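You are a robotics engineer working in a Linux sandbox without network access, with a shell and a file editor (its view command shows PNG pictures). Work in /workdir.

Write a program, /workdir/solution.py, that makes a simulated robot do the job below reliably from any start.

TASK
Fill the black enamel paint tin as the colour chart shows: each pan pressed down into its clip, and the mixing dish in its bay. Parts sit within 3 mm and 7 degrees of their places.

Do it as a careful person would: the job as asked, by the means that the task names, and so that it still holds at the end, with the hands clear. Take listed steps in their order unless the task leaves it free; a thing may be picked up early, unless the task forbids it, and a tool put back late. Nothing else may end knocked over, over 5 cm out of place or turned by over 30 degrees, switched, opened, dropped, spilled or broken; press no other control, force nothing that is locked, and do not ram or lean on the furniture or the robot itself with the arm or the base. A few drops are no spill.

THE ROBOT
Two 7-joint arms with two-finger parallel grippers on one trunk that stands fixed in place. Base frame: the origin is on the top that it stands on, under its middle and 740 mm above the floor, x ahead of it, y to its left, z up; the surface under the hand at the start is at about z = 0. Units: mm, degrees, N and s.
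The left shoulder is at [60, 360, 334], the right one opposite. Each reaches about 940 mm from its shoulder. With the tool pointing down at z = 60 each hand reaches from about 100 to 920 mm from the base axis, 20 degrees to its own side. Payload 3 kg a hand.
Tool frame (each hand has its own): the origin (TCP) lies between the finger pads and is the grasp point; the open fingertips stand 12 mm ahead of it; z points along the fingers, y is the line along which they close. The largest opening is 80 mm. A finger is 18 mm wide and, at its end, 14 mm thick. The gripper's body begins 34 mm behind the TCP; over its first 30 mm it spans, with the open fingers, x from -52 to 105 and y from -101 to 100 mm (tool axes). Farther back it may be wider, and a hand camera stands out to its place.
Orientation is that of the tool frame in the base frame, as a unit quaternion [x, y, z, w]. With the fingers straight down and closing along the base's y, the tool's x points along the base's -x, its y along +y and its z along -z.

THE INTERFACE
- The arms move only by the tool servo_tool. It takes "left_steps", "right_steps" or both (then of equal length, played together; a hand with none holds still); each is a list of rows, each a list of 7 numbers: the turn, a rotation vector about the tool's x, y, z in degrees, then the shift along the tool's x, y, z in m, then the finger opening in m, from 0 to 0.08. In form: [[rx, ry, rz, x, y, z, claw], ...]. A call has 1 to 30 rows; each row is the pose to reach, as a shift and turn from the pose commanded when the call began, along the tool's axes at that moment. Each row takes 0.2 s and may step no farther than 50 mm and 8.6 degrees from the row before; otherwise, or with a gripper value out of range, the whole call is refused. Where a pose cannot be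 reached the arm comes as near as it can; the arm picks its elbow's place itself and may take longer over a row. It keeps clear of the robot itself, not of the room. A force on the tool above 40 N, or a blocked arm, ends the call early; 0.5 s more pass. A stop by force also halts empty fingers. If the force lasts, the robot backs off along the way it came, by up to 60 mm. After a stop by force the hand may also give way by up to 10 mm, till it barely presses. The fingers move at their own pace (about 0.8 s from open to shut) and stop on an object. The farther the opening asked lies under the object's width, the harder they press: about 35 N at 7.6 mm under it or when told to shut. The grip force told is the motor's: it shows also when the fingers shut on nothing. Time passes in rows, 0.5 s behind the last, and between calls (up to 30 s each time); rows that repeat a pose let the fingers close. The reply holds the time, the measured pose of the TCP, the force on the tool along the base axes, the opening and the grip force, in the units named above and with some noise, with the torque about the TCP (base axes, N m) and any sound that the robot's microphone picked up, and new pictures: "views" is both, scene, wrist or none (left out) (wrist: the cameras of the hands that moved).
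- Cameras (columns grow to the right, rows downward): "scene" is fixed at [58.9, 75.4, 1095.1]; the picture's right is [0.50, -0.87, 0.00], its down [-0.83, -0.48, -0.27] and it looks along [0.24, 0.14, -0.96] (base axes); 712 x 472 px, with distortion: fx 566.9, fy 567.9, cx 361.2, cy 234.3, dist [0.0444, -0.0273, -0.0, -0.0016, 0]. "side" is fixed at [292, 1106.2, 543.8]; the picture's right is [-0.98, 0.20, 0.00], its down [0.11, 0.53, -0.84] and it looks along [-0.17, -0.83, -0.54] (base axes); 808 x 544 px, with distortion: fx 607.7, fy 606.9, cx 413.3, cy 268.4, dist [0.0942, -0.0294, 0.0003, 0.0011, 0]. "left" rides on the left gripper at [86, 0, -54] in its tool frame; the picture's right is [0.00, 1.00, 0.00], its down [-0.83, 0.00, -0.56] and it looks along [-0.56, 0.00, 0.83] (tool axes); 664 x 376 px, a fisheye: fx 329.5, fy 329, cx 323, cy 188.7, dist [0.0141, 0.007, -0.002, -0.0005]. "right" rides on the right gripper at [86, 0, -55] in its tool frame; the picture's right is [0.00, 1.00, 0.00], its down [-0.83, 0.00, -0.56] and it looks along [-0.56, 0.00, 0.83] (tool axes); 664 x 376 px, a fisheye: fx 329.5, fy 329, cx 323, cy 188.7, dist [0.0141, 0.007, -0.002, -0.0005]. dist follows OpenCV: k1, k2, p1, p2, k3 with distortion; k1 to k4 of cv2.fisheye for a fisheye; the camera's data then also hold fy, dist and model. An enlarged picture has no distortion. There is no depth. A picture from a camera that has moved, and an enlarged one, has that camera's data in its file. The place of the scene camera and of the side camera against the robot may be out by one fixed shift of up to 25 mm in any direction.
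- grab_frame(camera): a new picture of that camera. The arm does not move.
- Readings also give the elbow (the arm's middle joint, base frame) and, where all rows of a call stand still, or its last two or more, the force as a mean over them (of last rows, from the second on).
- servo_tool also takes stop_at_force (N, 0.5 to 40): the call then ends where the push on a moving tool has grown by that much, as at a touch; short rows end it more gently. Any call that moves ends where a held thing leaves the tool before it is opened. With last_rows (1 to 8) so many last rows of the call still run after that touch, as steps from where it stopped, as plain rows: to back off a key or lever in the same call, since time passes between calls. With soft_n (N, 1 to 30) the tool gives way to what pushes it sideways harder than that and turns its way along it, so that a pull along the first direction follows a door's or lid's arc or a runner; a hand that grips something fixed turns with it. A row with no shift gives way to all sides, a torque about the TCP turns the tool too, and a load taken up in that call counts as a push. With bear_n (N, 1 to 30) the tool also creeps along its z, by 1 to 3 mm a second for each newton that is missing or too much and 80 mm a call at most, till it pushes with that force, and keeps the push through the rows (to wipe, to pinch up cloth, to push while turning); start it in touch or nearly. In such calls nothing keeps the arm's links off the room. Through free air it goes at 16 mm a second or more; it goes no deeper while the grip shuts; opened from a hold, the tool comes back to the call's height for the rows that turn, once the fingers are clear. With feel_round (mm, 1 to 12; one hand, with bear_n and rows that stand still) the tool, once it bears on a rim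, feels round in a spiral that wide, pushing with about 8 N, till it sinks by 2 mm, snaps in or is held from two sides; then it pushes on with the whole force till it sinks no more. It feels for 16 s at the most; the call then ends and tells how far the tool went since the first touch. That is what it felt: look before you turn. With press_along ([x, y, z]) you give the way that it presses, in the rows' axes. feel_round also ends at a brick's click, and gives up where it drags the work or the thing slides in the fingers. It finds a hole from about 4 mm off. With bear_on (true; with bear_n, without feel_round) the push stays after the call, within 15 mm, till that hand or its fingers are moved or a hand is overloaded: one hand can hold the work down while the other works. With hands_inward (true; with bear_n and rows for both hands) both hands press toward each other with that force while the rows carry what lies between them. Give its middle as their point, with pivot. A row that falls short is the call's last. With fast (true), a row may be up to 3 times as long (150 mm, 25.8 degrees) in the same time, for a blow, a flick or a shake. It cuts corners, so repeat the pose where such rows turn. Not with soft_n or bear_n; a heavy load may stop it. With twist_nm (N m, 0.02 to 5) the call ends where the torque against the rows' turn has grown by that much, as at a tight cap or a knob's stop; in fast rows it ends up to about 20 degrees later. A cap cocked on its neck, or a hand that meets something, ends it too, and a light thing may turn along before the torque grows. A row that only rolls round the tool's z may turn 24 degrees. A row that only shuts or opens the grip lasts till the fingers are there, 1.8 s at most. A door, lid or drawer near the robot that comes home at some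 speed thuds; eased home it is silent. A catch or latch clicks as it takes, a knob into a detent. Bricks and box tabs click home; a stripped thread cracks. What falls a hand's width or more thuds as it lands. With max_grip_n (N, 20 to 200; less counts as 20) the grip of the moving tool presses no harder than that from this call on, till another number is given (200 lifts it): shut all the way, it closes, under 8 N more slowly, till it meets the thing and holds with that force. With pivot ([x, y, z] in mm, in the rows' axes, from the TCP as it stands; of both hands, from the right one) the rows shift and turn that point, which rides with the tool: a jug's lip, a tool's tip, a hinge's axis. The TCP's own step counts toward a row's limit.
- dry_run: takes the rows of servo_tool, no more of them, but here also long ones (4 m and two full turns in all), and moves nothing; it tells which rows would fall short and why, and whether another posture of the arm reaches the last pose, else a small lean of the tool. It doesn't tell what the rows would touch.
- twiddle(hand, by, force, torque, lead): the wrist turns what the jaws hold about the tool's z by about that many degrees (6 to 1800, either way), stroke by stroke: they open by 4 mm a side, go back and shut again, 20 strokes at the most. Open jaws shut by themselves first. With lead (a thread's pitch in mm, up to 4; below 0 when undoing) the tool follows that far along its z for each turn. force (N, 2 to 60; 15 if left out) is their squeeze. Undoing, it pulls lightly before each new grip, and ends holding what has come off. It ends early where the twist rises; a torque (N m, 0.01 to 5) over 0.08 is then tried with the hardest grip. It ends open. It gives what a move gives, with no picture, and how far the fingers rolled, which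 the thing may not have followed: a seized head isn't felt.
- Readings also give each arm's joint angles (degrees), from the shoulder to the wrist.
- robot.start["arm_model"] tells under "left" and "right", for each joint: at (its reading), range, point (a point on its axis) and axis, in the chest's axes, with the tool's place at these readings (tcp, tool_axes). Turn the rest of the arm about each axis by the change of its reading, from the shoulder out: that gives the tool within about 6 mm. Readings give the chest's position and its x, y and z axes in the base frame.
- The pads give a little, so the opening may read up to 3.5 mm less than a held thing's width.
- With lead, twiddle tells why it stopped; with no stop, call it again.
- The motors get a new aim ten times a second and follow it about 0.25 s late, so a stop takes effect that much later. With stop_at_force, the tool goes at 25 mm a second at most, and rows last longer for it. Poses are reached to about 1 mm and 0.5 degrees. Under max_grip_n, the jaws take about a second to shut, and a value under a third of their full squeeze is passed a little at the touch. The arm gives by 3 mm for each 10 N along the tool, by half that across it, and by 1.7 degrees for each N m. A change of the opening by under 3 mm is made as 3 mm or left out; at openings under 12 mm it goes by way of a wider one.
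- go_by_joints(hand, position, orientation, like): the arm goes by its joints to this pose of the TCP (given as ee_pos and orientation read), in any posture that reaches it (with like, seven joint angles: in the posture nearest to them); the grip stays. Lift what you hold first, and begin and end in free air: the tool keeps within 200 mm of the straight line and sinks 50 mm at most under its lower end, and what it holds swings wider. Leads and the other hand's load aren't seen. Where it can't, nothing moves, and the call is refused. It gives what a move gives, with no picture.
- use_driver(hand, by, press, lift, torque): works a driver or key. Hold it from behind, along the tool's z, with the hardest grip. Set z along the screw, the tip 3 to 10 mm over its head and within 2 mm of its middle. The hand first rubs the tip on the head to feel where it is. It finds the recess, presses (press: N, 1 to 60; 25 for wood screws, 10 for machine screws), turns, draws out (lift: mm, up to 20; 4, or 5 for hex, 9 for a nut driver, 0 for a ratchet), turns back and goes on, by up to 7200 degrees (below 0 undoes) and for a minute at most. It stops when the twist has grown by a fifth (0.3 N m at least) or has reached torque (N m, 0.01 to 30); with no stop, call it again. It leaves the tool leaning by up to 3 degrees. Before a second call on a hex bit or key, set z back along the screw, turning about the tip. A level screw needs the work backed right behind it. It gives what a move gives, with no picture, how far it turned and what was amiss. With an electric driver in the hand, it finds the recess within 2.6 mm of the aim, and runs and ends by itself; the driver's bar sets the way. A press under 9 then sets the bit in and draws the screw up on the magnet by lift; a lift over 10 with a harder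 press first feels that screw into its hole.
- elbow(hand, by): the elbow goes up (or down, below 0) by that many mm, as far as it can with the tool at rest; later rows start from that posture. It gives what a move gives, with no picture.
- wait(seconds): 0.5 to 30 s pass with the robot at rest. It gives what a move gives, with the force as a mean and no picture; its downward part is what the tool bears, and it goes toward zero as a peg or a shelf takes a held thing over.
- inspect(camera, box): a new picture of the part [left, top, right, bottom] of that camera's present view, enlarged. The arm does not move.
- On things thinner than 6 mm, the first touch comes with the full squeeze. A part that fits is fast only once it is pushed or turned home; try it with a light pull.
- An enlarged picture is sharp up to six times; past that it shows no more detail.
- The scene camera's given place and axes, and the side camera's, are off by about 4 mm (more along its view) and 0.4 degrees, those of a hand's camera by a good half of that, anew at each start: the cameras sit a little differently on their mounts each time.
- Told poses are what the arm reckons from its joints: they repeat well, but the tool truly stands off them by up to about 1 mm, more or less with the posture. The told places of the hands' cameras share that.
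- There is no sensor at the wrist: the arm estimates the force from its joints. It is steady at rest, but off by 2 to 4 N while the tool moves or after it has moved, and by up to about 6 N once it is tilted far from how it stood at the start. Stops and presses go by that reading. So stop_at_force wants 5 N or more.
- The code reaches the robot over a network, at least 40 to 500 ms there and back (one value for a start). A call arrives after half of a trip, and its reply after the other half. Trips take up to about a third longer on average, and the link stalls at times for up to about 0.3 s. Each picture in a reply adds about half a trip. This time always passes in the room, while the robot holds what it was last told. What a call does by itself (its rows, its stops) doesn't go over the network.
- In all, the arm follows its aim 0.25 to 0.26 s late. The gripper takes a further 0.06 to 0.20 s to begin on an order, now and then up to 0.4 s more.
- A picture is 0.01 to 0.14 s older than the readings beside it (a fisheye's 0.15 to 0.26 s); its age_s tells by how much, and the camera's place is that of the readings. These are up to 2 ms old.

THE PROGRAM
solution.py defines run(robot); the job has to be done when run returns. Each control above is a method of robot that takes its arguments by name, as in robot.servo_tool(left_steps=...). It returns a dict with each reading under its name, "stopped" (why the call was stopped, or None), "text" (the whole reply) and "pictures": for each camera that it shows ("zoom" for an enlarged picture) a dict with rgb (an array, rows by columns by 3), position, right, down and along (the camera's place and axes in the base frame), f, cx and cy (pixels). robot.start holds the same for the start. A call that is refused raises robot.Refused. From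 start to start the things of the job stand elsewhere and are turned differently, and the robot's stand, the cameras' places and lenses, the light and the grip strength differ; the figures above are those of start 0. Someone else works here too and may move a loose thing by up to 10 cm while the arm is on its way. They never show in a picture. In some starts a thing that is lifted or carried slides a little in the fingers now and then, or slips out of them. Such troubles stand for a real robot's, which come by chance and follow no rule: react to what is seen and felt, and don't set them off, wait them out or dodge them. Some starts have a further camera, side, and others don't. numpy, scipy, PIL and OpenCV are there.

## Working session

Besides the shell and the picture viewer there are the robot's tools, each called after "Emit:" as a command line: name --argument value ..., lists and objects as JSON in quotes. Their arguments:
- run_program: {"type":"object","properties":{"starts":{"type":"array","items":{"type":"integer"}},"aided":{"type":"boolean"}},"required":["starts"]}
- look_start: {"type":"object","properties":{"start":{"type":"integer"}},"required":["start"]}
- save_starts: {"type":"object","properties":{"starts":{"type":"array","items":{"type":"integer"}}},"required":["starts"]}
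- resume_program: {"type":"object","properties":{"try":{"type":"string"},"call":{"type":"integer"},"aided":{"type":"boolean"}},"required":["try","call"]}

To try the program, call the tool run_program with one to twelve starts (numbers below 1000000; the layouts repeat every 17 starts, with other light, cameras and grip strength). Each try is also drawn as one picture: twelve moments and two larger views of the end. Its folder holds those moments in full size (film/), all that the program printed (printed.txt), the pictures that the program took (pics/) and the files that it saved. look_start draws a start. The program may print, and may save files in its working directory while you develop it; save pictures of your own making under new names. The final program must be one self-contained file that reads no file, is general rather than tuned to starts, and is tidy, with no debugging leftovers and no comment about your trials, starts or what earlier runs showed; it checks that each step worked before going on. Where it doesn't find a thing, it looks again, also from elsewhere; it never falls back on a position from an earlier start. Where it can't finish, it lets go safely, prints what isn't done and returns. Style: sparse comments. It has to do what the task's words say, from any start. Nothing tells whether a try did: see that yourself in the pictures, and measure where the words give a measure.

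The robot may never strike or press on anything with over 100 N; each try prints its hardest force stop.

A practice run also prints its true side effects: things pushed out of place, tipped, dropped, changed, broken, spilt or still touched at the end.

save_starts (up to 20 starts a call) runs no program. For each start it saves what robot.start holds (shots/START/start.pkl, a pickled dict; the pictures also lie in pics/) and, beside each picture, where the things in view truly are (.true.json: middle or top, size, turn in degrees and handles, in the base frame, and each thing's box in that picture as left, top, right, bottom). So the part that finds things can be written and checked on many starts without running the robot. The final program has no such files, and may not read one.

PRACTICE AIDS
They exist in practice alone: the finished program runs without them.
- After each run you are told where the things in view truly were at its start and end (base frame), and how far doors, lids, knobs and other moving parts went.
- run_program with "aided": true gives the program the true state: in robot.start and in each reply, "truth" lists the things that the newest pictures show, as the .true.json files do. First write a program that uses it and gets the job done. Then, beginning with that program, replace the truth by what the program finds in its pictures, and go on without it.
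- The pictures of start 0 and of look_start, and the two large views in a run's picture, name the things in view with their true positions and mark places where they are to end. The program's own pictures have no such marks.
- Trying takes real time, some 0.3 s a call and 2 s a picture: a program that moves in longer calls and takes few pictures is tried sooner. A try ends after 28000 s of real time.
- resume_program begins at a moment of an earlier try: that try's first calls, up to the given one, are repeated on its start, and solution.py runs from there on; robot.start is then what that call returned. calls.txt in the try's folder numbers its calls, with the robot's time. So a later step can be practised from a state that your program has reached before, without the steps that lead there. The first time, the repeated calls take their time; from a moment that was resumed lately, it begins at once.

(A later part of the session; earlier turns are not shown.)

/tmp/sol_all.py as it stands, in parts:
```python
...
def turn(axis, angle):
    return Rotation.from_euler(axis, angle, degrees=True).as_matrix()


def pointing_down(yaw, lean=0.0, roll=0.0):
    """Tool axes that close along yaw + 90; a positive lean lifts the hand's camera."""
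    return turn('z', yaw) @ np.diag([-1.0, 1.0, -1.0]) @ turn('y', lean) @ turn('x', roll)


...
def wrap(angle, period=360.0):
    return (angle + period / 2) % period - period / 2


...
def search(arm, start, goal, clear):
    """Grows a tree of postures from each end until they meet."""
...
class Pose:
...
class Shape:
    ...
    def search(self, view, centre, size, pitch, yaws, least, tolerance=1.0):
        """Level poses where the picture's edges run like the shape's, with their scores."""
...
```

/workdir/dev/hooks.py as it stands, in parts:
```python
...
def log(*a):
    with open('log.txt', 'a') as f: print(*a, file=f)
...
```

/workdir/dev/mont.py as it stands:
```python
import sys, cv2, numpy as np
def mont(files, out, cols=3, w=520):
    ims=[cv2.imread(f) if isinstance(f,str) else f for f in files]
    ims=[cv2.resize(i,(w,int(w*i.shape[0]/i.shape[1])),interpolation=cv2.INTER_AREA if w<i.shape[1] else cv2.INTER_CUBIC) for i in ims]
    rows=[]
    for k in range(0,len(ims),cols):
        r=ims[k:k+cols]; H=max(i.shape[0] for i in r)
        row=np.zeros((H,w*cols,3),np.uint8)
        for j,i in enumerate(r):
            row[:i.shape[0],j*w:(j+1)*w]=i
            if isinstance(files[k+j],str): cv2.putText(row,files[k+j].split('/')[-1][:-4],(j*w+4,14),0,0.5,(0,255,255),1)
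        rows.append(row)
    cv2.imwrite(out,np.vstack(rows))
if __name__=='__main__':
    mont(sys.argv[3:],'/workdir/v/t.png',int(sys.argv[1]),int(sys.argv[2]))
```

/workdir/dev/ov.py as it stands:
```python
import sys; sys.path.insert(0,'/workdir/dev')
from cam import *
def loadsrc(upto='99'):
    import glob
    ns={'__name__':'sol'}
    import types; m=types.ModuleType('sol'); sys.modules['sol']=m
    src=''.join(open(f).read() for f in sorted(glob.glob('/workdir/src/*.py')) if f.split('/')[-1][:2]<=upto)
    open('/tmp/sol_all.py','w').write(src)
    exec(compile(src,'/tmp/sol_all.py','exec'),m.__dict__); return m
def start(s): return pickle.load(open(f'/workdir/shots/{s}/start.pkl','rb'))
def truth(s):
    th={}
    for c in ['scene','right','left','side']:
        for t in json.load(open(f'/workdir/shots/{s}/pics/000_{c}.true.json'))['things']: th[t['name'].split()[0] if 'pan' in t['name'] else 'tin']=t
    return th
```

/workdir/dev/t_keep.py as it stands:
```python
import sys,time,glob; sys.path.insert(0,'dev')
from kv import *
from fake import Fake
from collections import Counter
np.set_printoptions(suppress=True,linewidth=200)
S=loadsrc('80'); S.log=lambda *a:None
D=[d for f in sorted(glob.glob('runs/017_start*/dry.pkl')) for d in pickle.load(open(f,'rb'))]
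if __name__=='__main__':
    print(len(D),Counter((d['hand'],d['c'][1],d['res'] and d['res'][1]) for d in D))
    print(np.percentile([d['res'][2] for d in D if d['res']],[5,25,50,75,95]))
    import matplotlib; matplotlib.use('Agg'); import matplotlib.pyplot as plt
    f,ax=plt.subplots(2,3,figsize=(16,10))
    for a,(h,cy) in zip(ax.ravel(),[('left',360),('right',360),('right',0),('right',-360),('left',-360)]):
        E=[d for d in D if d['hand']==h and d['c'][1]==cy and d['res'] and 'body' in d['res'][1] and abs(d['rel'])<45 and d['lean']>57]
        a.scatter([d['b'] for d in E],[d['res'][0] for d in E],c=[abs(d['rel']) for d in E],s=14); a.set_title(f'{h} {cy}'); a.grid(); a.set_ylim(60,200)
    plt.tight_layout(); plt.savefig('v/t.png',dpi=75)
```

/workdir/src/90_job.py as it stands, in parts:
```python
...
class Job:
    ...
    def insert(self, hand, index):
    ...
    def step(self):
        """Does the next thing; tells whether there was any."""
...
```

```bash
cd /workdir && cat > dev/plot.py <<'EOF'
import numpy as np, cv2
def scatter(x,y,c=None,xl=None,yl=None,title='',size=(520,400),step=(20,20)):
    x,y=np.array(x,float),np.array(y,float); W,H=size; im=np.full((H,W,3),255,np.uint8)
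    xl=xl or (x.min()-1,x.max()+1); yl=yl or (y.min()-1,y.max()+1)
    X=lambda v:int(35+(v-xl[0])/(xl[1]-xl[0])*(W-45)); Y=lambda v:int(H-22-(v-yl[0])/(yl[1]-yl[0])*(H-45))
    for v in np.arange(np.ceil(xl[0]/step[0])*step[0],xl[1],step[0]): cv2.line(im,(X(v),20),(X(v),H-22),(225,)*3); cv2.putText(im,f'{v:g}',(X(v)-10,H-8),0,.33,(0,0,0))
    for v in np.arange(np.ceil(yl[0]/step[1])*step[1],yl[1],step[1]): cv2.line(im,(35,Y(v)),(W-10,Y(v)),(225,)*3); cv2.putText(im,f'{v:g}',(2,Y(v)+3),0,.33,(0,0,0))
    c=np.zeros(len(x)) if c is None else np.array(c,float)
    if len(x):
        col=cv2.applyColorMap(np.uint8((c-c.min())/(np.ptp(c)+1e-9)*255)[None],cv2.COLORMAP_JET)[0]; title+=f' c {c.min():.0f}..{c.max():.0f}'
        for a,b,k in zip(x,y,col): cv2.circle(im,(X(a),Y(b)),2,k.tolist(),-1)
    cv2.putText(im,title,(40,14),0,.45,(0,0,0)); return im
def grid(ims,cols):
    ims=ims+[np.full_like(ims[0],255)]*(-len(ims)%cols)
    cv2.imwrite('v/t.png',np.vstack([np.hstack(ims[i:i+cols]) for i in range(0,len(ims),cols)]))
EOF
python3 - <<'EOF'
import re
s=open('/workdir/dev/t_keep.py').read()
s=s[:s.index("if __name__")]+'''from plot import *
D=[d for d in D if d['res'] and 'body' in d['res'][1] and d['res'][2]<5]
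for d in D:
    d['r']=d['res'][0]; d['tool']=S.Pose(d['c']+S.turn('z',d['b'])[:,0]*d['r']+d['z']*S.UP,S.pointing_down(d['b']+d['rel'],d['lean']))
SETS=[('left',360),('right',360),('right',0),('right',-360),('left',-360)]
if __name__=='__main__':
    ims=[]
    for h,cy in SETS:
        E=[d for d in D if d['hand']==h and d['c'][1]==cy and abs(d['rel'])<45 and d['lean']>57]
        ims.append(scatter([d['b'] for d in E],[d['r'] for d in E],[abs(d['rel']) for d in E],(-140,140),(50,180),f'{h} {cy}'))
    E=[d for d in D if d['c'][1]!=0 and abs(d['b'])<60]
    ims.append(scatter([S.wrap(d['rel']) for d in E],[d['r'] for d in E],[d['lean'] for d in E],(-180,180),(70,230),'rel',step=(30,20)))
    grid(ims,3)
'''
open('/workdir/dev/t_keep.py','w').write(s)
EOF
python3 dev/t_keep.py
```

```text
(no output)
```

View /workdir/v/t.png

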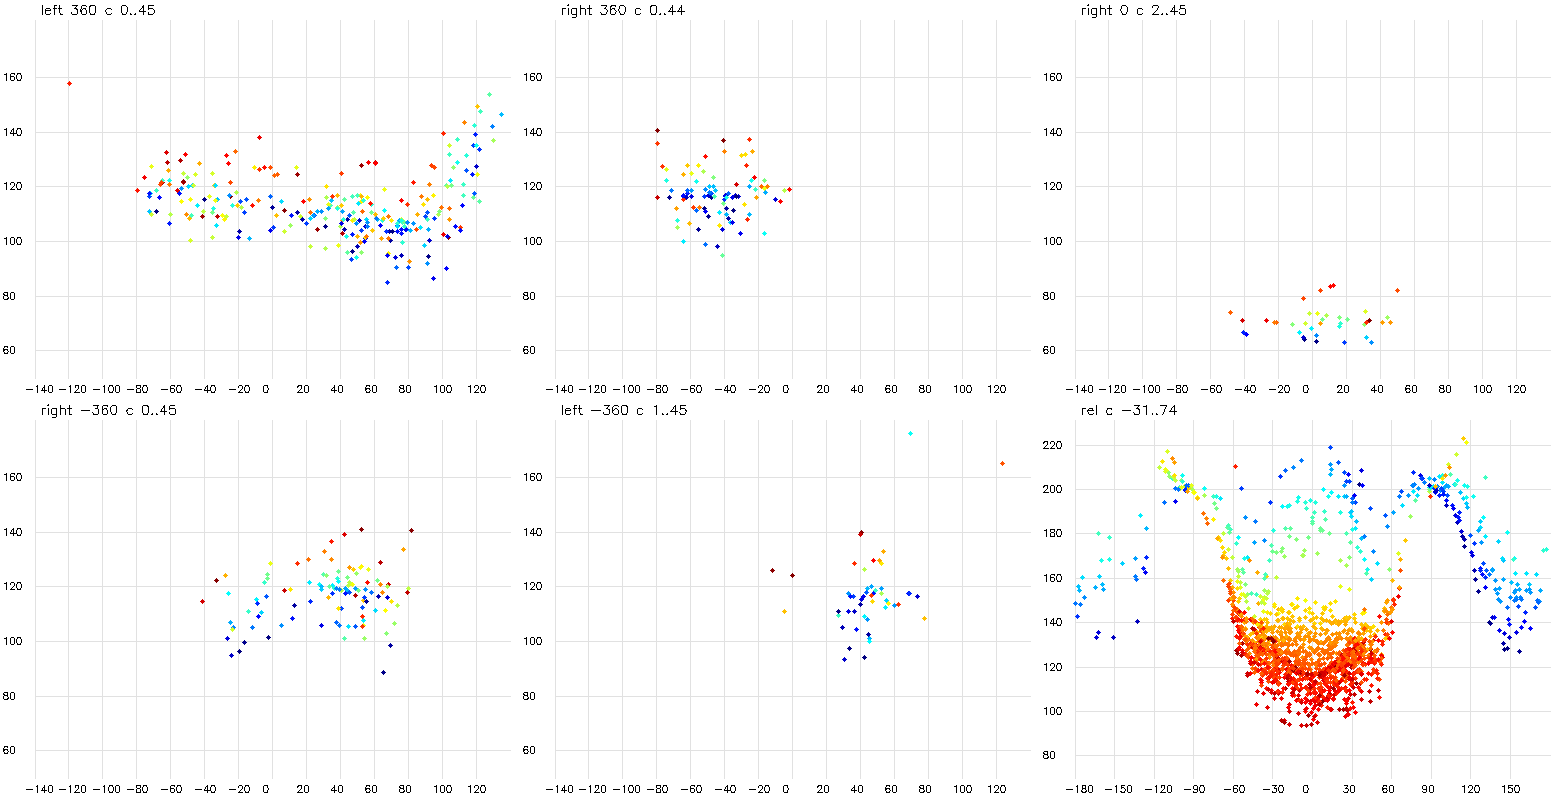

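```bash
cd /workdir && cat > /tmp/a.py <<'EOF'
import sys; sys.path.insert(0,'dev')
from t_keep import *
for d in D:
    s=1 if d['c'][1]>0 else -1; d['mb']=d['b']*s; d['mrel']=d['rel']*s
B=[d for d in D if d['c'][1]!=0]
ims=[]
for w in (0,23,34,60):
    E=[d for d in B if abs(d['width']-w)<4 and abs(d['rel'])<25 and d['lean']>59]
    ims.append(scatter([d['mb'] for d in E],[d['r'] for d in E],[d['z'] for d in E],(-140,140),(80,160),f'w{w} z',step=(20,10)))
E=[d for d in B if abs(d['rel'])<25 and -80<d['mb']<0]
ims.append(scatter([d['lean'] for d in E],[d['r'] for d in E],[d['z'] for d in E],(20,80),(80,180),f'lean z',step=(10,10)))
E=[d for d in B if abs(d['rel'])<25 and 30<d['mb']<90]
ims.append(scatter([d['lean'] for d in E],[d['r'] for d in E],[d['z'] for d in E],(20,80),(80,180),f'lean z outer',step=(10,10)))
grid(ims,3)
EOF
python3 /tmp/a.py
```

```text
(no output)
```

View /workdir/v/t.png

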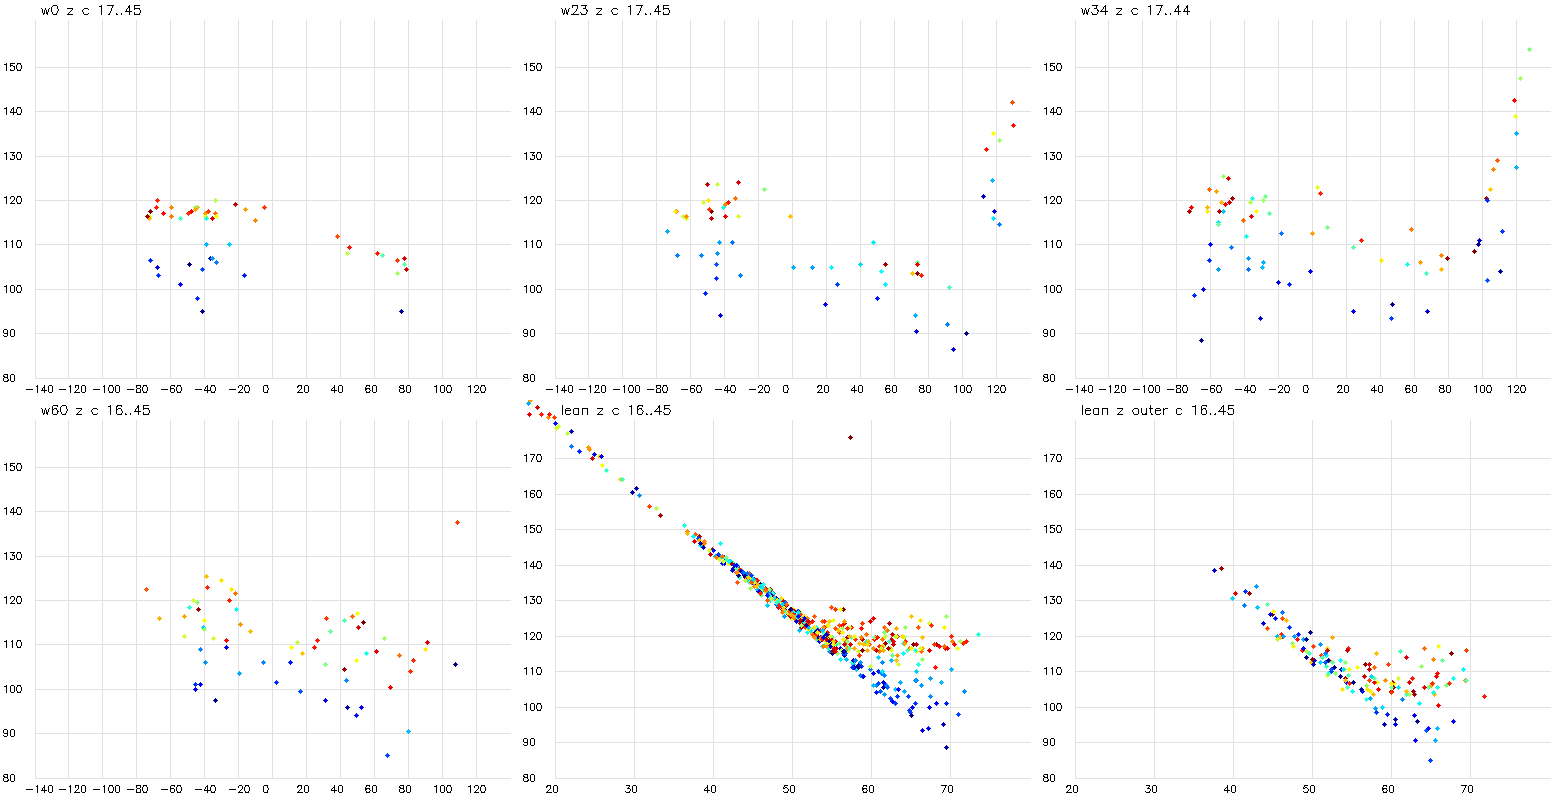

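```bash
cd /workdir && cat > /tmp/b.py <<'EOF'
import sys; sys.path.insert(0,'dev')
from t_keep import *
from scipy.optimize import least_squares
for d in D:
    s=1 if d['c'][1]>0 else -1; d['mb']=d['b']*s; d['mrel']=d['rel']*s; d['s']=s
B=[d for d in D if d['c'][1]!=0 and -95<d['mb']<90]
C=np.array([d['tool'].centre-d['c'] for d in B]); R=np.array([d['tool'].R for d in B]); W=np.array([d['width'] for d in B]); Sg=np.array([d['s'] for d in B])
P0=dict(cx=0,cy=-6,R=70,z0=45,z1=140,m=25,
 c1x=100,c1y=10,c1z=-55,c2x=100,c2y=10,c2z=-85,
 b1x=15,b1y=100,b1z=-45,b2x=15,b2y=95,b2z=-105,b3x=30,b3y=60,b3z=-110,kx=-52,ky=15,kz=-50,k2x=-52,k2y=15,k2z=-86,
 fx=9,fy=14,fz=12,f2x=10,f2y=26,f2z=-25)
def pts(p):
    out=[];nm=[]
    for k,sx in (('c1',(1,)),('c2',(1,)),('b1',(1,-1)),('b2',(1,-1)),('b3',(1,-1)),('k',(1,)),('k2',(1,))):
        for a in sx:
            for t in (-1,0,1): out.append(np.tile([a*p[k+'x'],t*p[k+'y'],p[k+'z']],(len(B),1))); nm.append(k)
    for k in ('f','f2'):
        for a in (1,-1):
            for t in (1,-1):
                for y in (0,p[k+'y']): out.append(np.c_[np.full(len(B),a*p[k+'x']),t*(W/2+y),np.full(len(B),p[k+'z'])]); nm.append(k)
    return np.stack(out,1),np.array(nm)
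def dist(p):
    L,nm=pts(p); X=C[:,None]+np.einsum('nij,nkj->nki',R,L); X[...,1]*=Sg[:,None]
    f=np.hypot(X[...,0]-p['cx'],X[...,1]-p['cy'])-p['R']; v=np.maximum(p['z0']-X[...,2],X[...,2]-p['z1'])
    return np.hypot(f.clip(0),v.clip(0))+np.maximum(f,v).clip(max=0)-p['m'],nm
K=list(P0); x0=np.array([P0[k] for k in K],float)
def res(x):
    d,_=dist(dict(zip(K,x))); return np.r_[d.min(1),(x-x0)*0.05]
r=least_squares(res,x0,loss='soft_l1',f_scale=1); p=dict(zip(K,r.x)); print({k:round(v,1) for k,v in p.items()})
d,nm=dist(p); e=d.min(1); who=nm[d.argmin(1)]
for k in dict.fromkeys(nm):
    m=who==k
    if m.any(): print(k,m.sum(),np.percentile(e[m],[2,10,50,90,98]).round(1))
ims=[scatter([d[k] for d in B],e,[list(dict.fromkeys(nm)).index(w) for w in who],None,(-12,16),k,step=(20,2)) for k in ('mb','mrel','lean','z','width')]
grid(ims,3)
EOF
python3 /tmp/b.py | sed 's/np.float64//g'
```

```text
{'cx': (5.3), 'cy': (-6.2), 'R': (86.3), 'z0': (38.4), 'z1': (154.5), 'm': (10.8), 'c1x': (93.1), 'c1y': (10.5), 'c1z': (-51.6), 'c2x': (105.7), 'c2y': (10.1), 'c2z': (-70.1), 'b1x': (13.9), 'b1y': (92.3), 'b1z': (-38.6), 'b2x': (13.9), 'b2y': (97.6), 'b2z': (-60.8), 'b3x': (28.4), 'b3y': (79.5), 'b3z': (-125.4), 'kx': (-48.8), 'ky': (14.5), 'kz': (-46.5), 'k2x': (-47.5), 'k2y': (16.0), 'k2z': (-94.0), 'fx': (7.5), 'fy': (12.9), 'fz': (9.1), 'f2x': (7.3), 'f2y': (16.3), 'f2z': (-7.2)}
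c1 932 [-0.6 -0.4 -0.   0.4  0.9]
c2 114 [-0.8 -0.6  0.   0.4  0.7]
b1 254 [-1.2 -0.9 -0.   1.3 25.9]
b2 131 [-1.6 -1.3 -0.2  2.3  6.7]
b3 42 [-13.1 -10.2   0.    1.6   2.5]
k 50 [-0.7 -0.5 -0.1  0.6  0.8]
k2 15 [-1.9 -1.1 -0.1  1.5  3.4]
f 582 [-1.  -0.6 -0.   0.7  6. ]
f2 68 [-1.  -0.7 -0.   1.   1.6]
```

View /workdir/v/t.png

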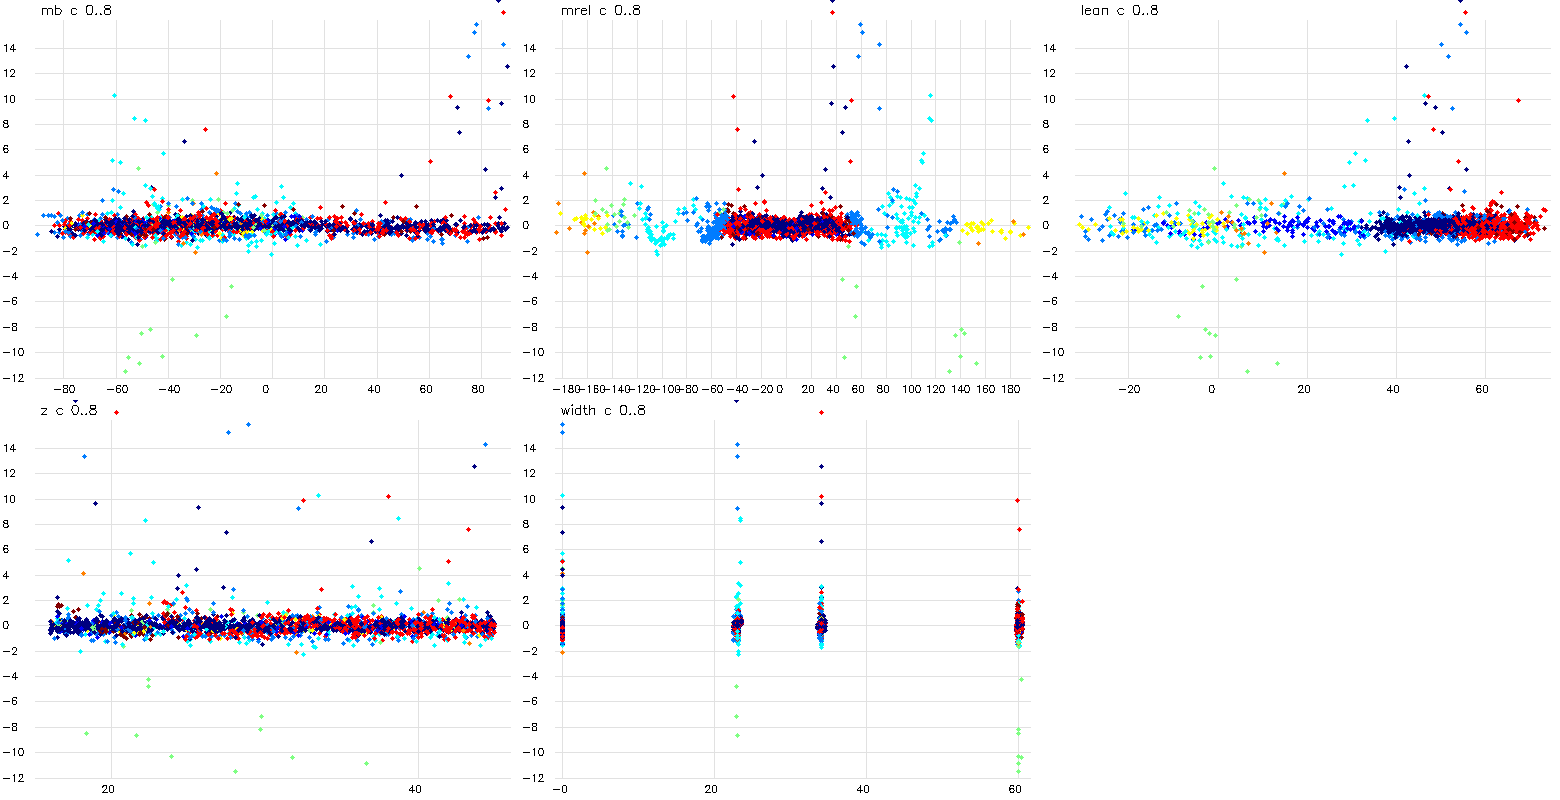

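```bash
cd /workdir && sed -n '440,505p' runs/016_start4/log.txt | cut -c1-150; echo ======; sed -n '474,492p' runs/016_start13/log.txt | cut -c1-330; grep -n "passed its limit" runs/016_start{5,13,15}/log.txt | cut -c1-260
```

```text
    579.7 r [382.8 -30.   55.2] w 34.0 q 13 22 28 143 24 18 -113 F [-2.3, 0.2, -1.6]  
    581.4 r [ 464.2 -140.6   60.9] w 34.0 q -12 24 41 148 36 -1 -85 F [-1.3, 1.6, 0.1]  
picture 76 right zoom
sight [ 467.5 -130.4    0. ] [ 468.51 -129.78   -0.38] 72.8 20 0.71
    583.8 r [ 467.8 -129.9   33.2] w 34.0 q -8 30 37 146 35 -5 -85 F [-0.9, 0.1, -0.6]  
    586.2 r [ 468.2 -130.2   21.4] w 34.0 q -8 33 37 145 34 -7 -85 F [0.0, -0.5, 1.0]  
    587.3 r [ 468.2 -130.2   21.4] w 28.8 q -8 33 37 145 34 -7 -85 F [0.1, -0.5, 1.2]  
    588.9 r [ 468.2 -129.8   35.3] w 28.8 q -8 30 37 146 34 -5 -84 F [-0.2, 0.0, -2.6]  
    590.2 r [ 464.4 -139.6   60.8] w 28.8 q -12 24 41 148 35 -1 -84 F [-0.4, 1.9, -2.0]  
    592.0 r [438.5 -24.1  66. ] w 28.8 q 13 24 24 134 23 25 -115 F [0.3, 0.1, -1.6]  
    593.8 r [395.4  46.7  68.8] w 28.8 q 42 28 5 119 14 48 -150 F [0.4, -1.7, -0.8]  
picture 77 right zoom
tin [362.05  17.7    0.  ] 6.17 49 0.48
picture 78 right zoom
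held [-0.9 -0.4 -0.3] 1.2 0.25 [-6.6 -0.7  3. ] -18.9 0.57 SLID
    596.9 r [385.3  44.1  47.8] w 28.8 q 52 26 -1 131 2 22 -137 F [0.0, 1.5, 1.3]  
    600.0 r [385.   45.4  39.3] w 28.8 q 52 27 0 131 2 22 -137 F [-3.0, 0.3, 1.5] stopped in row 11 (right hand): the force on the tool changed by as 
seat 8 [-0.42  0.67  8.25]
    604.8 r [384.7  45.3  31.6] w 28.8 q 51 28 0 131 2 21 -137 F [-1.2, 0.4, 3.5] stopped in row 21 (right hand): the force on the tool changed by as 
seat 20 [-0.72  0.57  0.55]
    606.0 r [385.7  44.9  31.4] w 34.8 q 51 28 0 130 2 21 -137 F [0.1, 1.2, 0.6]  
    607.4 r [385.7  44.5  43.4] w 34.8 q 51 26 0 131 2 22 -137 F [-0.8, 2.4, -2.3]  
    608.5 r [385.7  44.7  43.5] w 16.0 q 51 26 0 131 2 22 -137 F [-0.8, 2.4, -2.4]  
    609.6 r [384.8  45.5  37.5] w 16.0 q 51 27 0 131 2 21 -137 F [-1.3, 0.6, 2.0]  
    613.0 r [385.   45.6  36.5] w 16.0 q 51 27 0 131 1 21 -136 F [0.1, 1.3, -0.7] stopped in row 13 (right hand): the force on the tool changed by as 
press 24 [0.62 0.29 4.13]
    617.1 r [384.2  45.5  36.2] w 16.0 q 51 27 0 131 1 21 -136 F [0.3, 0.1, 0.7] stopped in row 17 (right hand): the force on the tool changed by as m
press 34 [-0.18  0.19  3.83]
    618.0 r [383.2  45.6  39.2] w 16.0 q 50 27 0 131 1 21 -136 F [-1.1, 1.1, -1.2]  
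    619.2 r [383.3  45.6  39.2] w 34.8 q 50 27 0 131 1 21 -136 F [-1.1, 1.1, -1.2]  
    620.1 r [384.2  44.3  45.4] w 34.8 q 50 26 0 131 1 22 -136 F [-1.4, 0.0, -1.6]  
    622.3 r [384.6  44.6  31.5] w 34.8 q 50 28 0 131 1 20 -136 F [-0.2, 1.1, 2.9]  
    623.6 r [384.5  44.9  31.7] w 28.8 q 50 28 1 131 1 20 -136 F [0.3, 4.8, 2.2]  
    625.4 r [384.4  44.3  48. ] w 28.8 q 50 26 1 132 1 22 -136 F [-0.1, 0.8, -3.3]  
    626.7 r [385.   44.4  75.8] w 28.8 q 49 22 1 132 1 26 -136 F [-0.5, 0.6, -0.5]  
picture 79 right zoom
tin [362.14  17.5    0.  ] 6.34 48 0.47
picture 80 right zoom
held [-0.7  1.   0.5] 2.7 0.38 [-0.6  1.1  0.2] 7.2 0.58 SLID
    629.6 r [386.8  46.2  47.9] w 28.8 q 44 27 5 127 6 31 -142 F [-1.7, -0.2, 1.0]  
    632.5 r [387.5  46.2  39.8] w 28.8 q 45 28 4 127 7 30 -143 F [-3.0, 0.9, 3.5] stopped in row 11 (right hand): the force on the tool changed by as 
seat 8 [-1.11  0.34  8.5 ]
    636.3 r [386.7  46.4  38.3] w 28.8 q 45 28 4 127 7 29 -143 F [-0.9, 1.1, 4.2] stopped in row 15 (right hand): the force on the tool changed by as 
seat 20 [-1.91  0.54  7.  ]
    637.6 r [387.5  46.   47.4] w 28.8 q 45 27 4 127 7 31 -142 F [-2.3, 0.7, -1.7]  
    639.0 r [391.6  45.9  75.9] w 28.8 q 44 24 4 127 6 34 -142 F [-0.7, 0.7, -1.4]  
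picture 81 right zoom
tin [362.48  17.66   0.  ] 6.3 56 0.44
picture 82 right zoom
held [-1.5  0.1  0.1] 0.8 0.51 [ 5.8 -0.  -2.1] 13.8 0.52 
    641.9 r [388.2  46.4  47.8] w 28.8 q 44 27 5 127 6 31 -142 F [-0.9, 0.0, 3.6]  
    645.2 r [388.7  46.6  39.2] w 28.8 q 44 29 5 127 6 30 -142 F [-2.0, 1.5, 2.0] stopped in row 12 (right hand): the force on the tool changed by as 
seat 8 [-1.17  0.49  7.9 ]
    648.5 r [388.4  47.   39. ] w 28.8 q 44 29 5 127 5 29 -142 F [-1.2, 0.9, 2.9] stopped in row 13 (right hand): the force on the tool changed by as 
seat 20 [-1.47  0.89  7.7 ]
    649.9 r [389.4  46.2  47.2] w 28.8 q 43 27 5 127 6 31 -142 F [-0.5, 0.2, -3.0]  
    651.2 r [393.2  45.9  75.4] w 28.8 q 43 24 6 127 6 34 -142 F [0.0, 1.3, -2.1]  
picture 83 right zoom
tin [362.99  17.86   0.  ] 6.26 56 0.42
picture 84 right zoom
held [-1.1  0.2 -0.3] -1.2 0.48 [ 4.7 -0.1 -0.7] 13.6 0.52 
    654.2 r [387.6  45.9  47.4] w 28.8 q 43 27 6 127 5 30 -142 F [0.2, 1.0, 1.6]  
    657.2 r [387.9  46.3  38.6] w 28.8 q 43 29 6 127 5 30 -141 F [0.0, -0.2, 3.7] stopped in row 11 (right hand): the force on the tool changed by as 
seat 8 [-0.7   0.21  7.3 ]
    660.4 r [387.2  46.9  38.5] w 28.8 q 43 29 6 127 5 29 -141 F [-0.6, -0.1, 4.6] stopped in row 12 (right hand): the force on the tool changed by as
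seat 20 [-1.4   0.81  7.2 ]
======
picture 77 left zoom
tin [280.66 148.62   0.  ] -89.67 24 0.58
picture 78 left zoom
held [-2.   0.6  0. ] 2.3 0.61 [-3.8  0.6  0.7] -0.8 0.61 
    620.9 l [305.8 121.9  46.8] w 29.0 q 58 15 -7 148 -24 42 -17 F [-0.5, 0.6, 1.7]  
    624.6 l [305.2 122.   32. ] w 29.0 q 58 18 -7 148 -25 40 -16 F [-1.4, 0.8, 2.6] stopped in row 15 (left hand): the force on the tool changed by as much as was asked; the commanded pose now lies on the row's line, as far along as the tool got 
seat 8 [-0.66  0.    2.13]
    627.7 l [305.4 122.3  29.6] w 29.0 q 58 19 -7 148 -25 39 -15 F [-1.5, 3.6, 3.8] stopped in row 12 (left hand): the force on the tool changed by as much as was asked; the commanded pose now lies on the row's line, as far along as the tool got 
seat 20 [-0.46  0.3  -0.27]
    628.8 l [305.4 122.2  29.6] w 35.0 q 58 19 -7 148 -25 39 -15 F [-1.3, 3.9, 2.2]  
    630.1 l [305.1 122.3  41. ] w 35.0 q 58 16 -7 148 -25 41 -16 F [0.6, 2.4, -1.7]  
    631.3 l [305.1 122.2  40.9] w 16.0 q 58 16 -7 148 -25 41 -16 F [0.6, 2.4, -1.7]  
    632.2 l [305.8 123.8  39.8] w 16.0 q 57 16 -7 148 -25 41 -16 F [-1.9, 2.3, -0.5]  
    634.7 l [305.6 123.3  34.7] w 16.0 q 57 17 -7 148 -25 40 -16 F [-0.1, 2.6, 2.2] stopped in row 10 (left hand): the force on the tool passed its limit at 40 N (the readings are from after the stop); the commanded pose is now the measured one 
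press 24 [-0.25 -0.47 -0.37]
    635.8 l [305.6 124.1  41.9] w 16.0 q 57 16 -7 149 -25 41 -16 F [-1.1, 1.9, 0.1]  
    636.6 l [306.1 122.8  44.2] w 16.0 q 57 16 -7 148 -25 41 -16 F [-1.2, 3.2, -0.2]  
    637.9 l [305.6 107.4  67.8] w 16.0 q 58 13 -5 147 -22 46 -17 F [-0.2, 3.6, -0.1]  
== direct 8 left Grasp(spin=180, lean=10, shift=0, depth=5.2) 25 [436.2 372.5   0. ]
runs/016_start5/log.txt:470:    545.1 l [333.2 137.4  34.8] w 15.6 q -3 22 41 149 -50 39 -182 F [-0.3, 0.6, -0.1] stopped in row 9 (left hand): the force on the tool passed its limit at 40 N (the readings are from after the stop); the commanded pose is now the
runs/016_start5/log.txt:611:    705.9 l [326.9 208.5  33.3] w 15.6 q 25 11 0 163 -40 12 -19 F [-1.9, -0.4, 2.9] stopped in row 9 (left hand): the force on the tool passed its limit at 40 N (the readings are from after the stop); the commanded pose is now the m
runs/016_start13/log.txt:125:    164.9 l [305.  148.9  33.3] w 16.0 q 53 12 -12 162 -21 13 -27 F [-0.3, -0.4, 1.7] stopped in row 9 (left hand): the force on the tool passed its limit at 65 N (the readings are from after the stop); the commanded pose is now th
runs/016_start13/log.txt:487:    634.7 l [305.6 123.3  34.7] w 16.0 q 57 17 -7 148 -25 40 -16 F [-0.1, 2.6, 2.2] stopped in row 10 (left hand): the force on the tool passed its limit at 40 N (the readings are from after the stop); the commanded pose is now the
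runs/016_start15/log.txt:479:    613.3 l [426.2 207.8  35.1] w 15.8 q 20 24 1 134 2 50 3 F [1.0, 1.4, -1.2] stopped in row 9 (left hand): the force on the tool passed its limit at 40 N (the readings are from after the stop); the commanded pose is now the measu
```

```bash
cd /workdir && sed -n '505,535p' runs/016_start4/log.txt | cut -c1-130; sed -n '108,128p' runs/016_start13/log.txt | cut -c1-140; cat dev/kv.py | head -50; python3 dev/kv.py 016_start4 4 330 "[76,77,78,80,82,84,86,88]"
```

```text
seat 20 [-1.4   0.81  7.2 ]
    661.8 r [388.   45.9  47.3] w 28.8 q 42 27 6 127 5 30 -141 F [-0.2, 1.1, -0.8]  
    663.1 r [391.7  46.1  75.4] w 28.8 q 42 24 7 127 5 33 -141 F [-0.6, 0.1, -2.7]  
picture 85 right zoom
tin [362.29  17.72   0.  ] 6.42 50 0.46
picture 86 right zoom
held [-0.8 -0.8 -0.9] -1.0 0.49 [ 5.4 -0.3 -1.7] 13.8 0.54 
    666.0 r [387.7  46.8  47.8] w 28.8 q 42 27 7 127 4 30 -141 F [-1.0, 1.4, -0.9]  
    668.8 r [387.3  47.1  38.8] w 28.8 q 42 29 7 127 4 29 -140 F [0.4, -1.7, 3.4] stopped in row 10 (right hand): the force on the
seat 8 [-1.29 -0.22  7.5 ]
    671.8 r [387.3  47.9  38.5] w 28.8 q 42 29 7 127 3 29 -140 F [-0.8, 1.0, 2.4] stopped in row 11 (right hand): the force on the
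seat 20 [-1.29  0.58  7.2 ]
    673.1 r [387.4  47.2  47.2] w 28.8 q 41 28 8 127 4 30 -140 F [-1.5, 0.9, -1.2]  
    674.5 r [392.1  47.4  75.7] w 28.8 q 40 24 8 127 4 34 -140 F [-1.5, -0.5, -2.2]  
picture 87 right zoom
tin [362.61  17.45   0.  ] 6.19 53 0.44
picture 88 right zoom
held [-1.4  0.2  0.2] -0.2 0.52 [-5.9  0.5  3.4] -1.8 0.52 
    677.4 r [388.2  44.1  47.8] w 28.8 q 40 27 8 127 3 30 -140 F [0.9, 0.0, 1.2]  
    680.5 r [388.   44.8  38.6] w 28.8 q 40 29 8 127 3 29 -140 F [-1.2, 1.3, 1.9] stopped in row 11 (right hand): the force on the
seat 8 [-1.28  0.25  7.3 ]
    683.9 r [386.9  45.3  31.2] w 28.8 q 40 30 8 127 3 29 -140 F [-3.4, 1.6, 2.7] stopped in row 13 (right hand): the force on the
seat 20 [-2.38  0.75 -0.1 ]
    685.0 r [388.6  44.1  31.4] w 35.2 q 40 30 8 127 3 29 -140 F [-1.9, 0.8, -0.9]  
    686.4 r [388.2  44.4  43.1] w 35.2 q 40 28 9 127 3 30 -140 F [0.5, -0.5, -0.4]  
    687.5 r [388.2  44.3  42.9] w 16.0 q 40 28 9 127 3 30 -140 F [0.5, -0.5, -0.4]  
    688.9 r [380.2  44.3  38.2] w 16.0 q 40 28 9 128 3 29 -139 F [-0.4, -1.0, 0.7]  
    692.9 r [379.3  44.5  35.1] w 16.0 q 40 29 9 128 2 28 -139 F [-0.7, -0.2, 1.2] stopped in row 16 (right hand): the force on th
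press 24 [-1.43 -0.1   1.72]
    697.0 r [379.3  44.6  35. ] w 16.0 q 40 29 9 128 2 28 -139 F [-2.4, -0.6, 3.4] stopped in row 17 (right hand): the force on th
press 34 [-1.43 -0.    1.62]
    142.8 l [ 302.4 -107.    37.9] w 33.9 q 65 29 -1 125 -11 33 -34 F [-1.7, 1.4, 3.7]  
    145.0 l [ 302.3 -107.3   26.9] w 33.9 q 65 31 -1 124 -11 31 -34 F [-1.5, 1.9, 1.5]  
    146.6 l [ 302.3 -107.3   26.9] w 29.0 q 65 31 -1 124 -11 31 -34 F [-1.5, 1.9, 1.5]  
    148.1 l [ 302.6 -107.    40.5] w 29.0 q 65 29 -1 125 -11 33 -34 F [-1.9, 1.2, -0.7]  
    149.3 l [ 301.6 -111.8   68.3] w 29.0 q 65 26 -1 125 -10 36 -35 F [-2.0, 0.9, -1.8]  
    151.5 l [305.4 139.1  70.2] w 29.0 q 54 4 -11 162 -18 20 -29 F [-0.7, 0.9, 0.5]  
picture 41 left zoom
tin [280.48 147.79   0.  ] -89.69 42 0.45
picture 42 left zoom
held [-1.   0.8  1.4] 1.1 0.63 [-0.7  0.8  1.3] 1.2 0.62 
    154.0 l [305.4 143.2  45.3] w 29.0 q 53 9 -12 162 -20 15 -28 F [0.0, 1.3, 2.1]  
    157.9 l [305.  143.3  28.8] w 29.0 q 53 13 -12 161 -20 12 -27 F [-1.4, 3.0, 2.5] stopped in row 16 (left hand): the force on the tool ch
seat 8 [-0.55 -0.06  0.42]
    159.0 l [305.  143.3  28.8] w 35.0 q 53 13 -12 161 -20 12 -27 F [-0.9, 2.8, 2.2]  
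    160.3 l [305.3 143.9  40.8] w 35.0 q 53 11 -12 162 -20 14 -28 F [-1.5, 1.4, -1.5]  
    161.5 l [305.3 143.8  40.7] w 16.0 q 53 11 -12 162 -20 14 -28 F [-1.5, 1.4, -1.5]  
    162.6 l [305.1 149.1  38.3] w 16.0 q 53 11 -12 162 -21 14 -28 F [-1.6, -0.1, 1.3]  
    164.9 l [305.  148.9  33.3] w 16.0 q 53 12 -12 162 -21 13 -27 F [-0.3, -0.4, 1.7] stopped in row 9 (left hand): the force on the tool pa
press 24 [-0.52 -0.56 -0.28]
    166.0 l [306.2 149.1  40.8] w 16.0 q 53 10 -12 162 -21 14 -28 F [-1.1, 2.1, -0.7]  
    167.1 l [305.8 143.5  42.7] w 16.0 q 53 10 -11 162 -20 15 -28 F [-1.3, 1.9, 1.1]  
import sys; sys.path.insert(0,'/workdir/dev')
from ov import *
from mont import mont
import glob
def kload(S,f):
    d=pickle.load(open(f,'rb')); p=d['pic']; p['rgb']=cv2.imdecode(p['rgb'],1)[...,::-1].copy()
    v=S.View(p); v.hidden=np.unpackbits(d['hidden'])[:v.hidden.size].reshape(v.hidden.shape); v.d=d; v.f=f
    v.origin,v.axes=d['origin'],d['vaxes']
    return v
def kall(S,run): return [kload(S,f) for f in sorted(glob.glob(f'/workdir/runs/{run}/k*.pkl'))]
def show(v):
    im=v.rgb.copy(); c,_=cv2.findContours(v.hidden,cv2.RETR_LIST,cv2.CHAIN_APPROX_NONE); cv2.drawContours(im,c,-1,(255,0,255),1)
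    cv2.putText(im,v.f.split('/')[-1][:-4]+v.d['hand'][0],(4,24),0,.8,(255,255,0),2)
    return im[...,::-1]
if __name__=='__main__':
    S=loadsrc('30'); run=sys.argv[1]; cols=int(sys.argv[2]); w=int(sys.argv[3])
    ks=eval(sys.argv[4])
    mont([show(kload(S,f'/workdir/runs/{run}/k{k:03d}.pkl')) for k in ks],'/workdir/v/t.png',cols,w)
import copy
def tool(v):
    v=copy.copy(v); A=v.d['axes']; v.origin=A.T@(v.d['origin']-v.d['place']); v.axes=A.T@v.d['vaxes']; v.hidden=v.hidden*0; return v
def calib(S,vs,verbose=False):
    for h in ('left','right'):
        ws=[tool(v) for v in vs if v.d['hand']==h and v.fisheye is not None]; sh=S.pads(ws[0].d['width']); I=S.Pose(np.zeros(3),np.eye(3))
        def f(ws):
            p,_=sh.fit(ws,I,6*np.eye(3),[],finest=1); return sh.fit(ws,p,2*np.eye(3),[],finest=.1)
        p,m=f(ws[:8])
        if verbose: print(h,(-p.centre).round(2),m.mean().round(2),np.std([f([w])[0].centre for w in ws],0).round(2))
        for v in vs:
            if v.d['hand']==h: v.origin=v.d['origin']-v.d['axes']@p.centre
```

View /workdir/v/t.png

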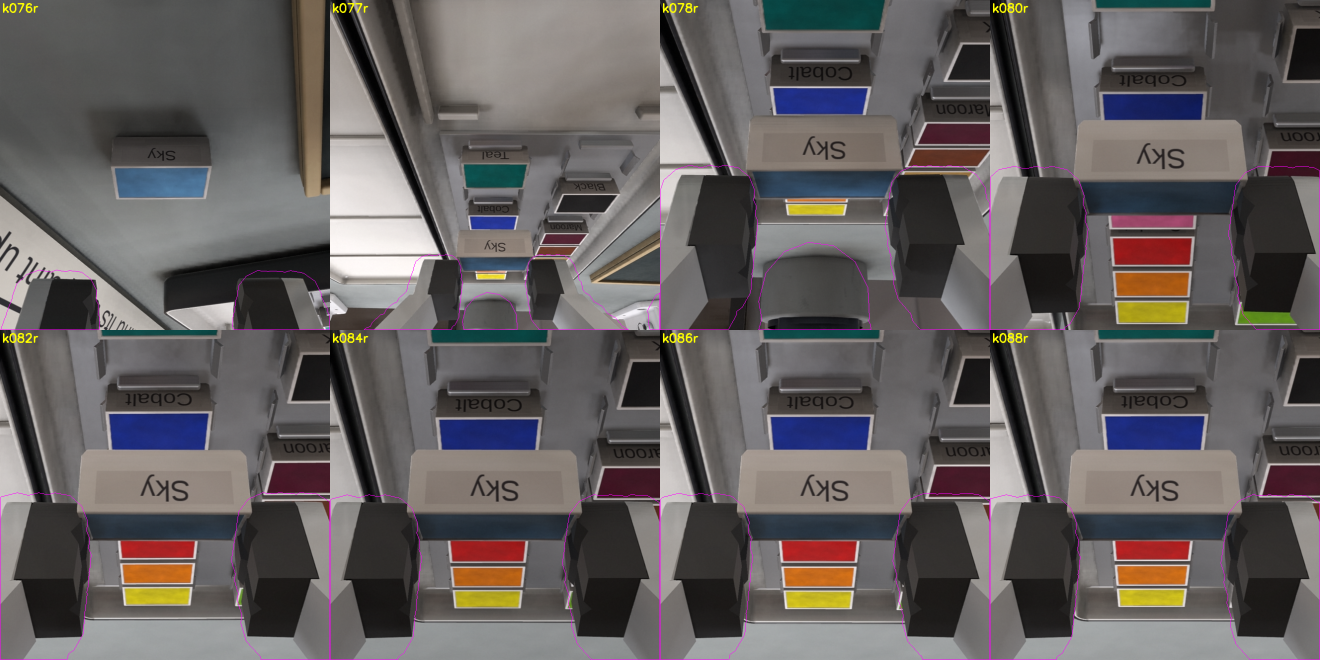

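```bash
cd /workdir && cat > dev/ins.py <<'EOF'
import sys,re,glob,numpy as np
rows=[]
for f in sorted(glob.glob(f'/workdir/runs/{sys.argv[1]}_start*/log.txt')):
    cur=None
    for l in open(f):
        if l.startswith('== direct'):
            m=re.match(r'== direct (\d+) (\w+) Grasp\(spin=(-?\d+), lean=(-?\d+)',l); cur=dict(s=f.split('start')[1].split('/')[0],i=int(m[1]),h=m[2][0],lean=int(m[4]),ev=[]); rows.append(cur)
        elif l.startswith('=='): cur=None
        elif cur is not None:
            m=re.match(r'(seat|press) (\d+) \[(.*?)\]',l)
            if m: cur['ev'].append((m[1][0]+m[2],float(m[3].split()[2])))
            if 'SLID' in l: cur['ev'].append(('SLID',0))
            if l.startswith('TROUBLE'): cur['ev'].append(('T:'+l[8:30].strip(),0))
first=lambda r,k:next((v for n,v in r['ev'] if n.startswith(k)),None)
for k in ('s8','s20','p'):
    v=[x for r in rows if r['i']<16 and (x:=first(r,k)) is not None]
    if v: print(k,len(v),np.percentile(v,[0,2,10,25,50,75,90,98,100]).round(1))
print('dish',[first(r,'s8') for r in rows if r['i']==16])
for r in rows:
    if any(n=='SLID' or (n[0]=='s' and v>3.6) or (n[0]=='p' and v>1.0) for n,v in r['ev']): print(r['s'],r['i'],r['h'],r['lean'],' '.join(f'{n}:{v:.1f}' if v else n for n,v in r['ev']))
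EOF
python3 dev/ins.py 016
```

```text
s8 187 [-1.2 -0.6 -0.2 -0.   0.3  1.7  2.8  4.5 10.1]
s20 49 [-0.7 -0.5 -0.4 -0.2  0.   0.4  1.5  3.8  4.2]
p 186 [-0.5 -0.5 -0.3 -0.2  0.   0.1  0.2  0.4  4.1]
dish [0.02, 2.1, None, 4.6, 4.12, -0.5, -0.28, -0.4, -0.38, -0.5, -0.4, -0.28]
1 6 l 10 SLID s8:-0.2 p24:-0.2
1 7 l 10 s8:4.4 s20:0.0 p24:-0.5
10 1 l 10 SLID s8:10.1 T:something lies in the
11 16 l 0 s8:4.6 s8:-0.2
12 6 r -10 s8:3.8 s20:3.8 s8:3.9 s20:-0.8 p24:-0.4
12 14 r -20 SLID s8:3.0 s20:1.6 p24:1.9 p34:2.2 SLID s8:3.4 s20:3.0 p24:0.9
13 16 l 10 s8:4.1 s8:2.0 s8:1.6
14 4 r 0 s8:3.4 s20:3.1 p24:1.4 p34:0.1
15 0 r 30 SLID s8:-1.2 p24:0.1
3 1 l 10 SLID s8:1.1 p24:-0.2
3 12 l 30 SLID s8:-0.9 p24:-0.1
4 10 l 10 SLID s8:1.4 p24:-0.3
4 14 r 0 SLID s8:5.8 s20:1.4 p24:0.0
4 6 r -20 SLID s8:8.2 s20:0.6 p24:4.1 p34:3.8 SLID s8:8.5 s20:7.0 s8:7.9 s20:7.7 s8:7.3 s20:7.2 s8:7.5 s20:7.2 s8:7.3 s20:-0.1 p24:1.7 p34:1.6
4 4 l 0 SLID s8:1.3 p24:-0.3
4 15 l 0 SLID s8:4.5 s20:4.2 SLID s8:2.6 s20:1.8 p24:0.0
5 8 r -20 s8:3.8 s20:0.2 p24:-0.0
8 13 l 10 SLID s8:-0.8 p24:-0.0
8 5 l 20 s8:3.9 s20:0.9 p24:-0.0
```

```bash
cd /workdir && python3 - <<'EOF'
import re,glob,numpy as np
R=[]
for f in sorted(glob.glob('runs/016_start*/log.txt')):
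    L=open(f).read().split('\n')
    for a,b in zip(L,L[1:]):
        if b.startswith('press 24'):
            m=re.search(r' ([lr]) \[(.*?)\] w \S+ q (.*?) F .*stopped in row (\d+)',a)
            if m:
                p=np.array(m[2].split(),float); q=np.array(m[3].split(),int); r=np.hypot(p[0]-60,p[1]-(360 if m[1]=='l' else -360))
                R.append((f.split('start')[1][:2].strip('/'),m[1],int(r),q[3],q[5],int(m[4]),'limit' in a))
            else: R.append((f.split('start')[1][:2].strip('/'),'?',0,0,0,99,False))
R.sort(key=lambda r:r[2])
print(' '.join(f"{r[0]}{r[1]}:{r[2]}/{r[5]}{'!'*r[6]}" for r in R))
EOF
```

```text
10?:0/99 12l:191/14 12l:195/13 14l:201/14 14l:202/16 14l:205/15 14l:207/12 8l:207/16 14l:210/15 10l:217/14 10l:219/14 12l:220/15 10l:222/16 13l:224/17 12l:235/16 10l:236/17 12l:245/14 13l:245/16 2l:245/15 8l:248/17 14l:250/13 8l:253/16 14l:254/12 2l:254/15 14l:257/16 5l:257/16 2l:260/16 8l:261/16 1l:263/16 10l:268/16 10l:268/15 14l:269/16 10l:271/15 13l:274/16 10l:276/16 2l:277/15 5l:279/14 8l:279/17 13l:280/16 15l:281/15 12l:282/16 5l:283/15 8l:284/15 11l:285/16 13l:285/16 1l:286/16 2l:286/15 1l:293/16 8l:293/15 10l:297/16 2l:297/15 8l:297/17 1l:300/15 5l:301/16 15l:303/17 8l:305/17 5l:306/9! 13l:308/17 2l:308/17 8l:309/15 2l:310/16 1l:311/17 15l:314/17 5l:316/17 1l:320/17 5l:321/15 13l:322/19 13l:323/9! 2l:325/17 15l:326/16 1l:327/15 11l:332/17 11l:335/17 5l:336/17 1l:337/17 8l:338/17 1l:339/17 15l:340/15 13l:341/10! 11l:343/17 11l:347/17 1l:351/17 3l:351/17 5l:352/9! 13l:354/17 15l:358/17 11l:362/17 11l:362/18 1l:366/17 3l:367/17 5l:372/16 15l:375/17 3l:375/17 11l:377/17 15l:379/17 4l:379/17 3l:385/17 3l:394/17 4r:394/18 15l:396/9! 11l:398/18 11l:398/16 3l:399/18 3l:400/17 4l:405/18 15l:406/18 3l:408/17 4l:410/17 11l:414/18 3l:416/18 3l:417/18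 15l:420/18 4l:427/18 3l:431/19 4l:437/18 4l:439/18 15l:443/18 3l:443/18 4l:443/18 4r:445/17 11r:451/18 3l:452/19 4l:453/19 4l:464/19 4l:467/18 3l:468/17 4l:478/18 4r:484/18 3r:489/19 4l:505/19 4r:515/16 4r:519/13 13r:522/19 5r:523/19 2r:527/18 11r:528/18 13r:544/19 8r:549/19 11r:550/20 5r:562/20 8r:564/19 1r:566/21 1r:584/21 13r:584/20 3r:587/18 2r:588/17 5r:591/18 13r:603/21 15r:603/19 10r:604/20 12r:604/19 2r:610/19 1r:611/18 8r:616/21 13r:618/21 2r:624/19 12r:626/20 12r:627/21 8r:628/19 2r:632/19 10r:634/20 8r:634/20 15r:636/21 5r:636/21 1r:641/18 10r:641/22 15r:643/19 2r:649/20 12r:651/21 2r:654/19 5r:655/19 5r:660/21 13r:661/19 10r:663/18 15r:663/19 12r:668/20 1r:671/21 10r:675/20 12r:687/20 14r:699/22 14r:719/19 10r:720/22 12r:729/22 14r:744/21 14r:763/21 14r:765/22 14r:782/18 14r:823/22
```

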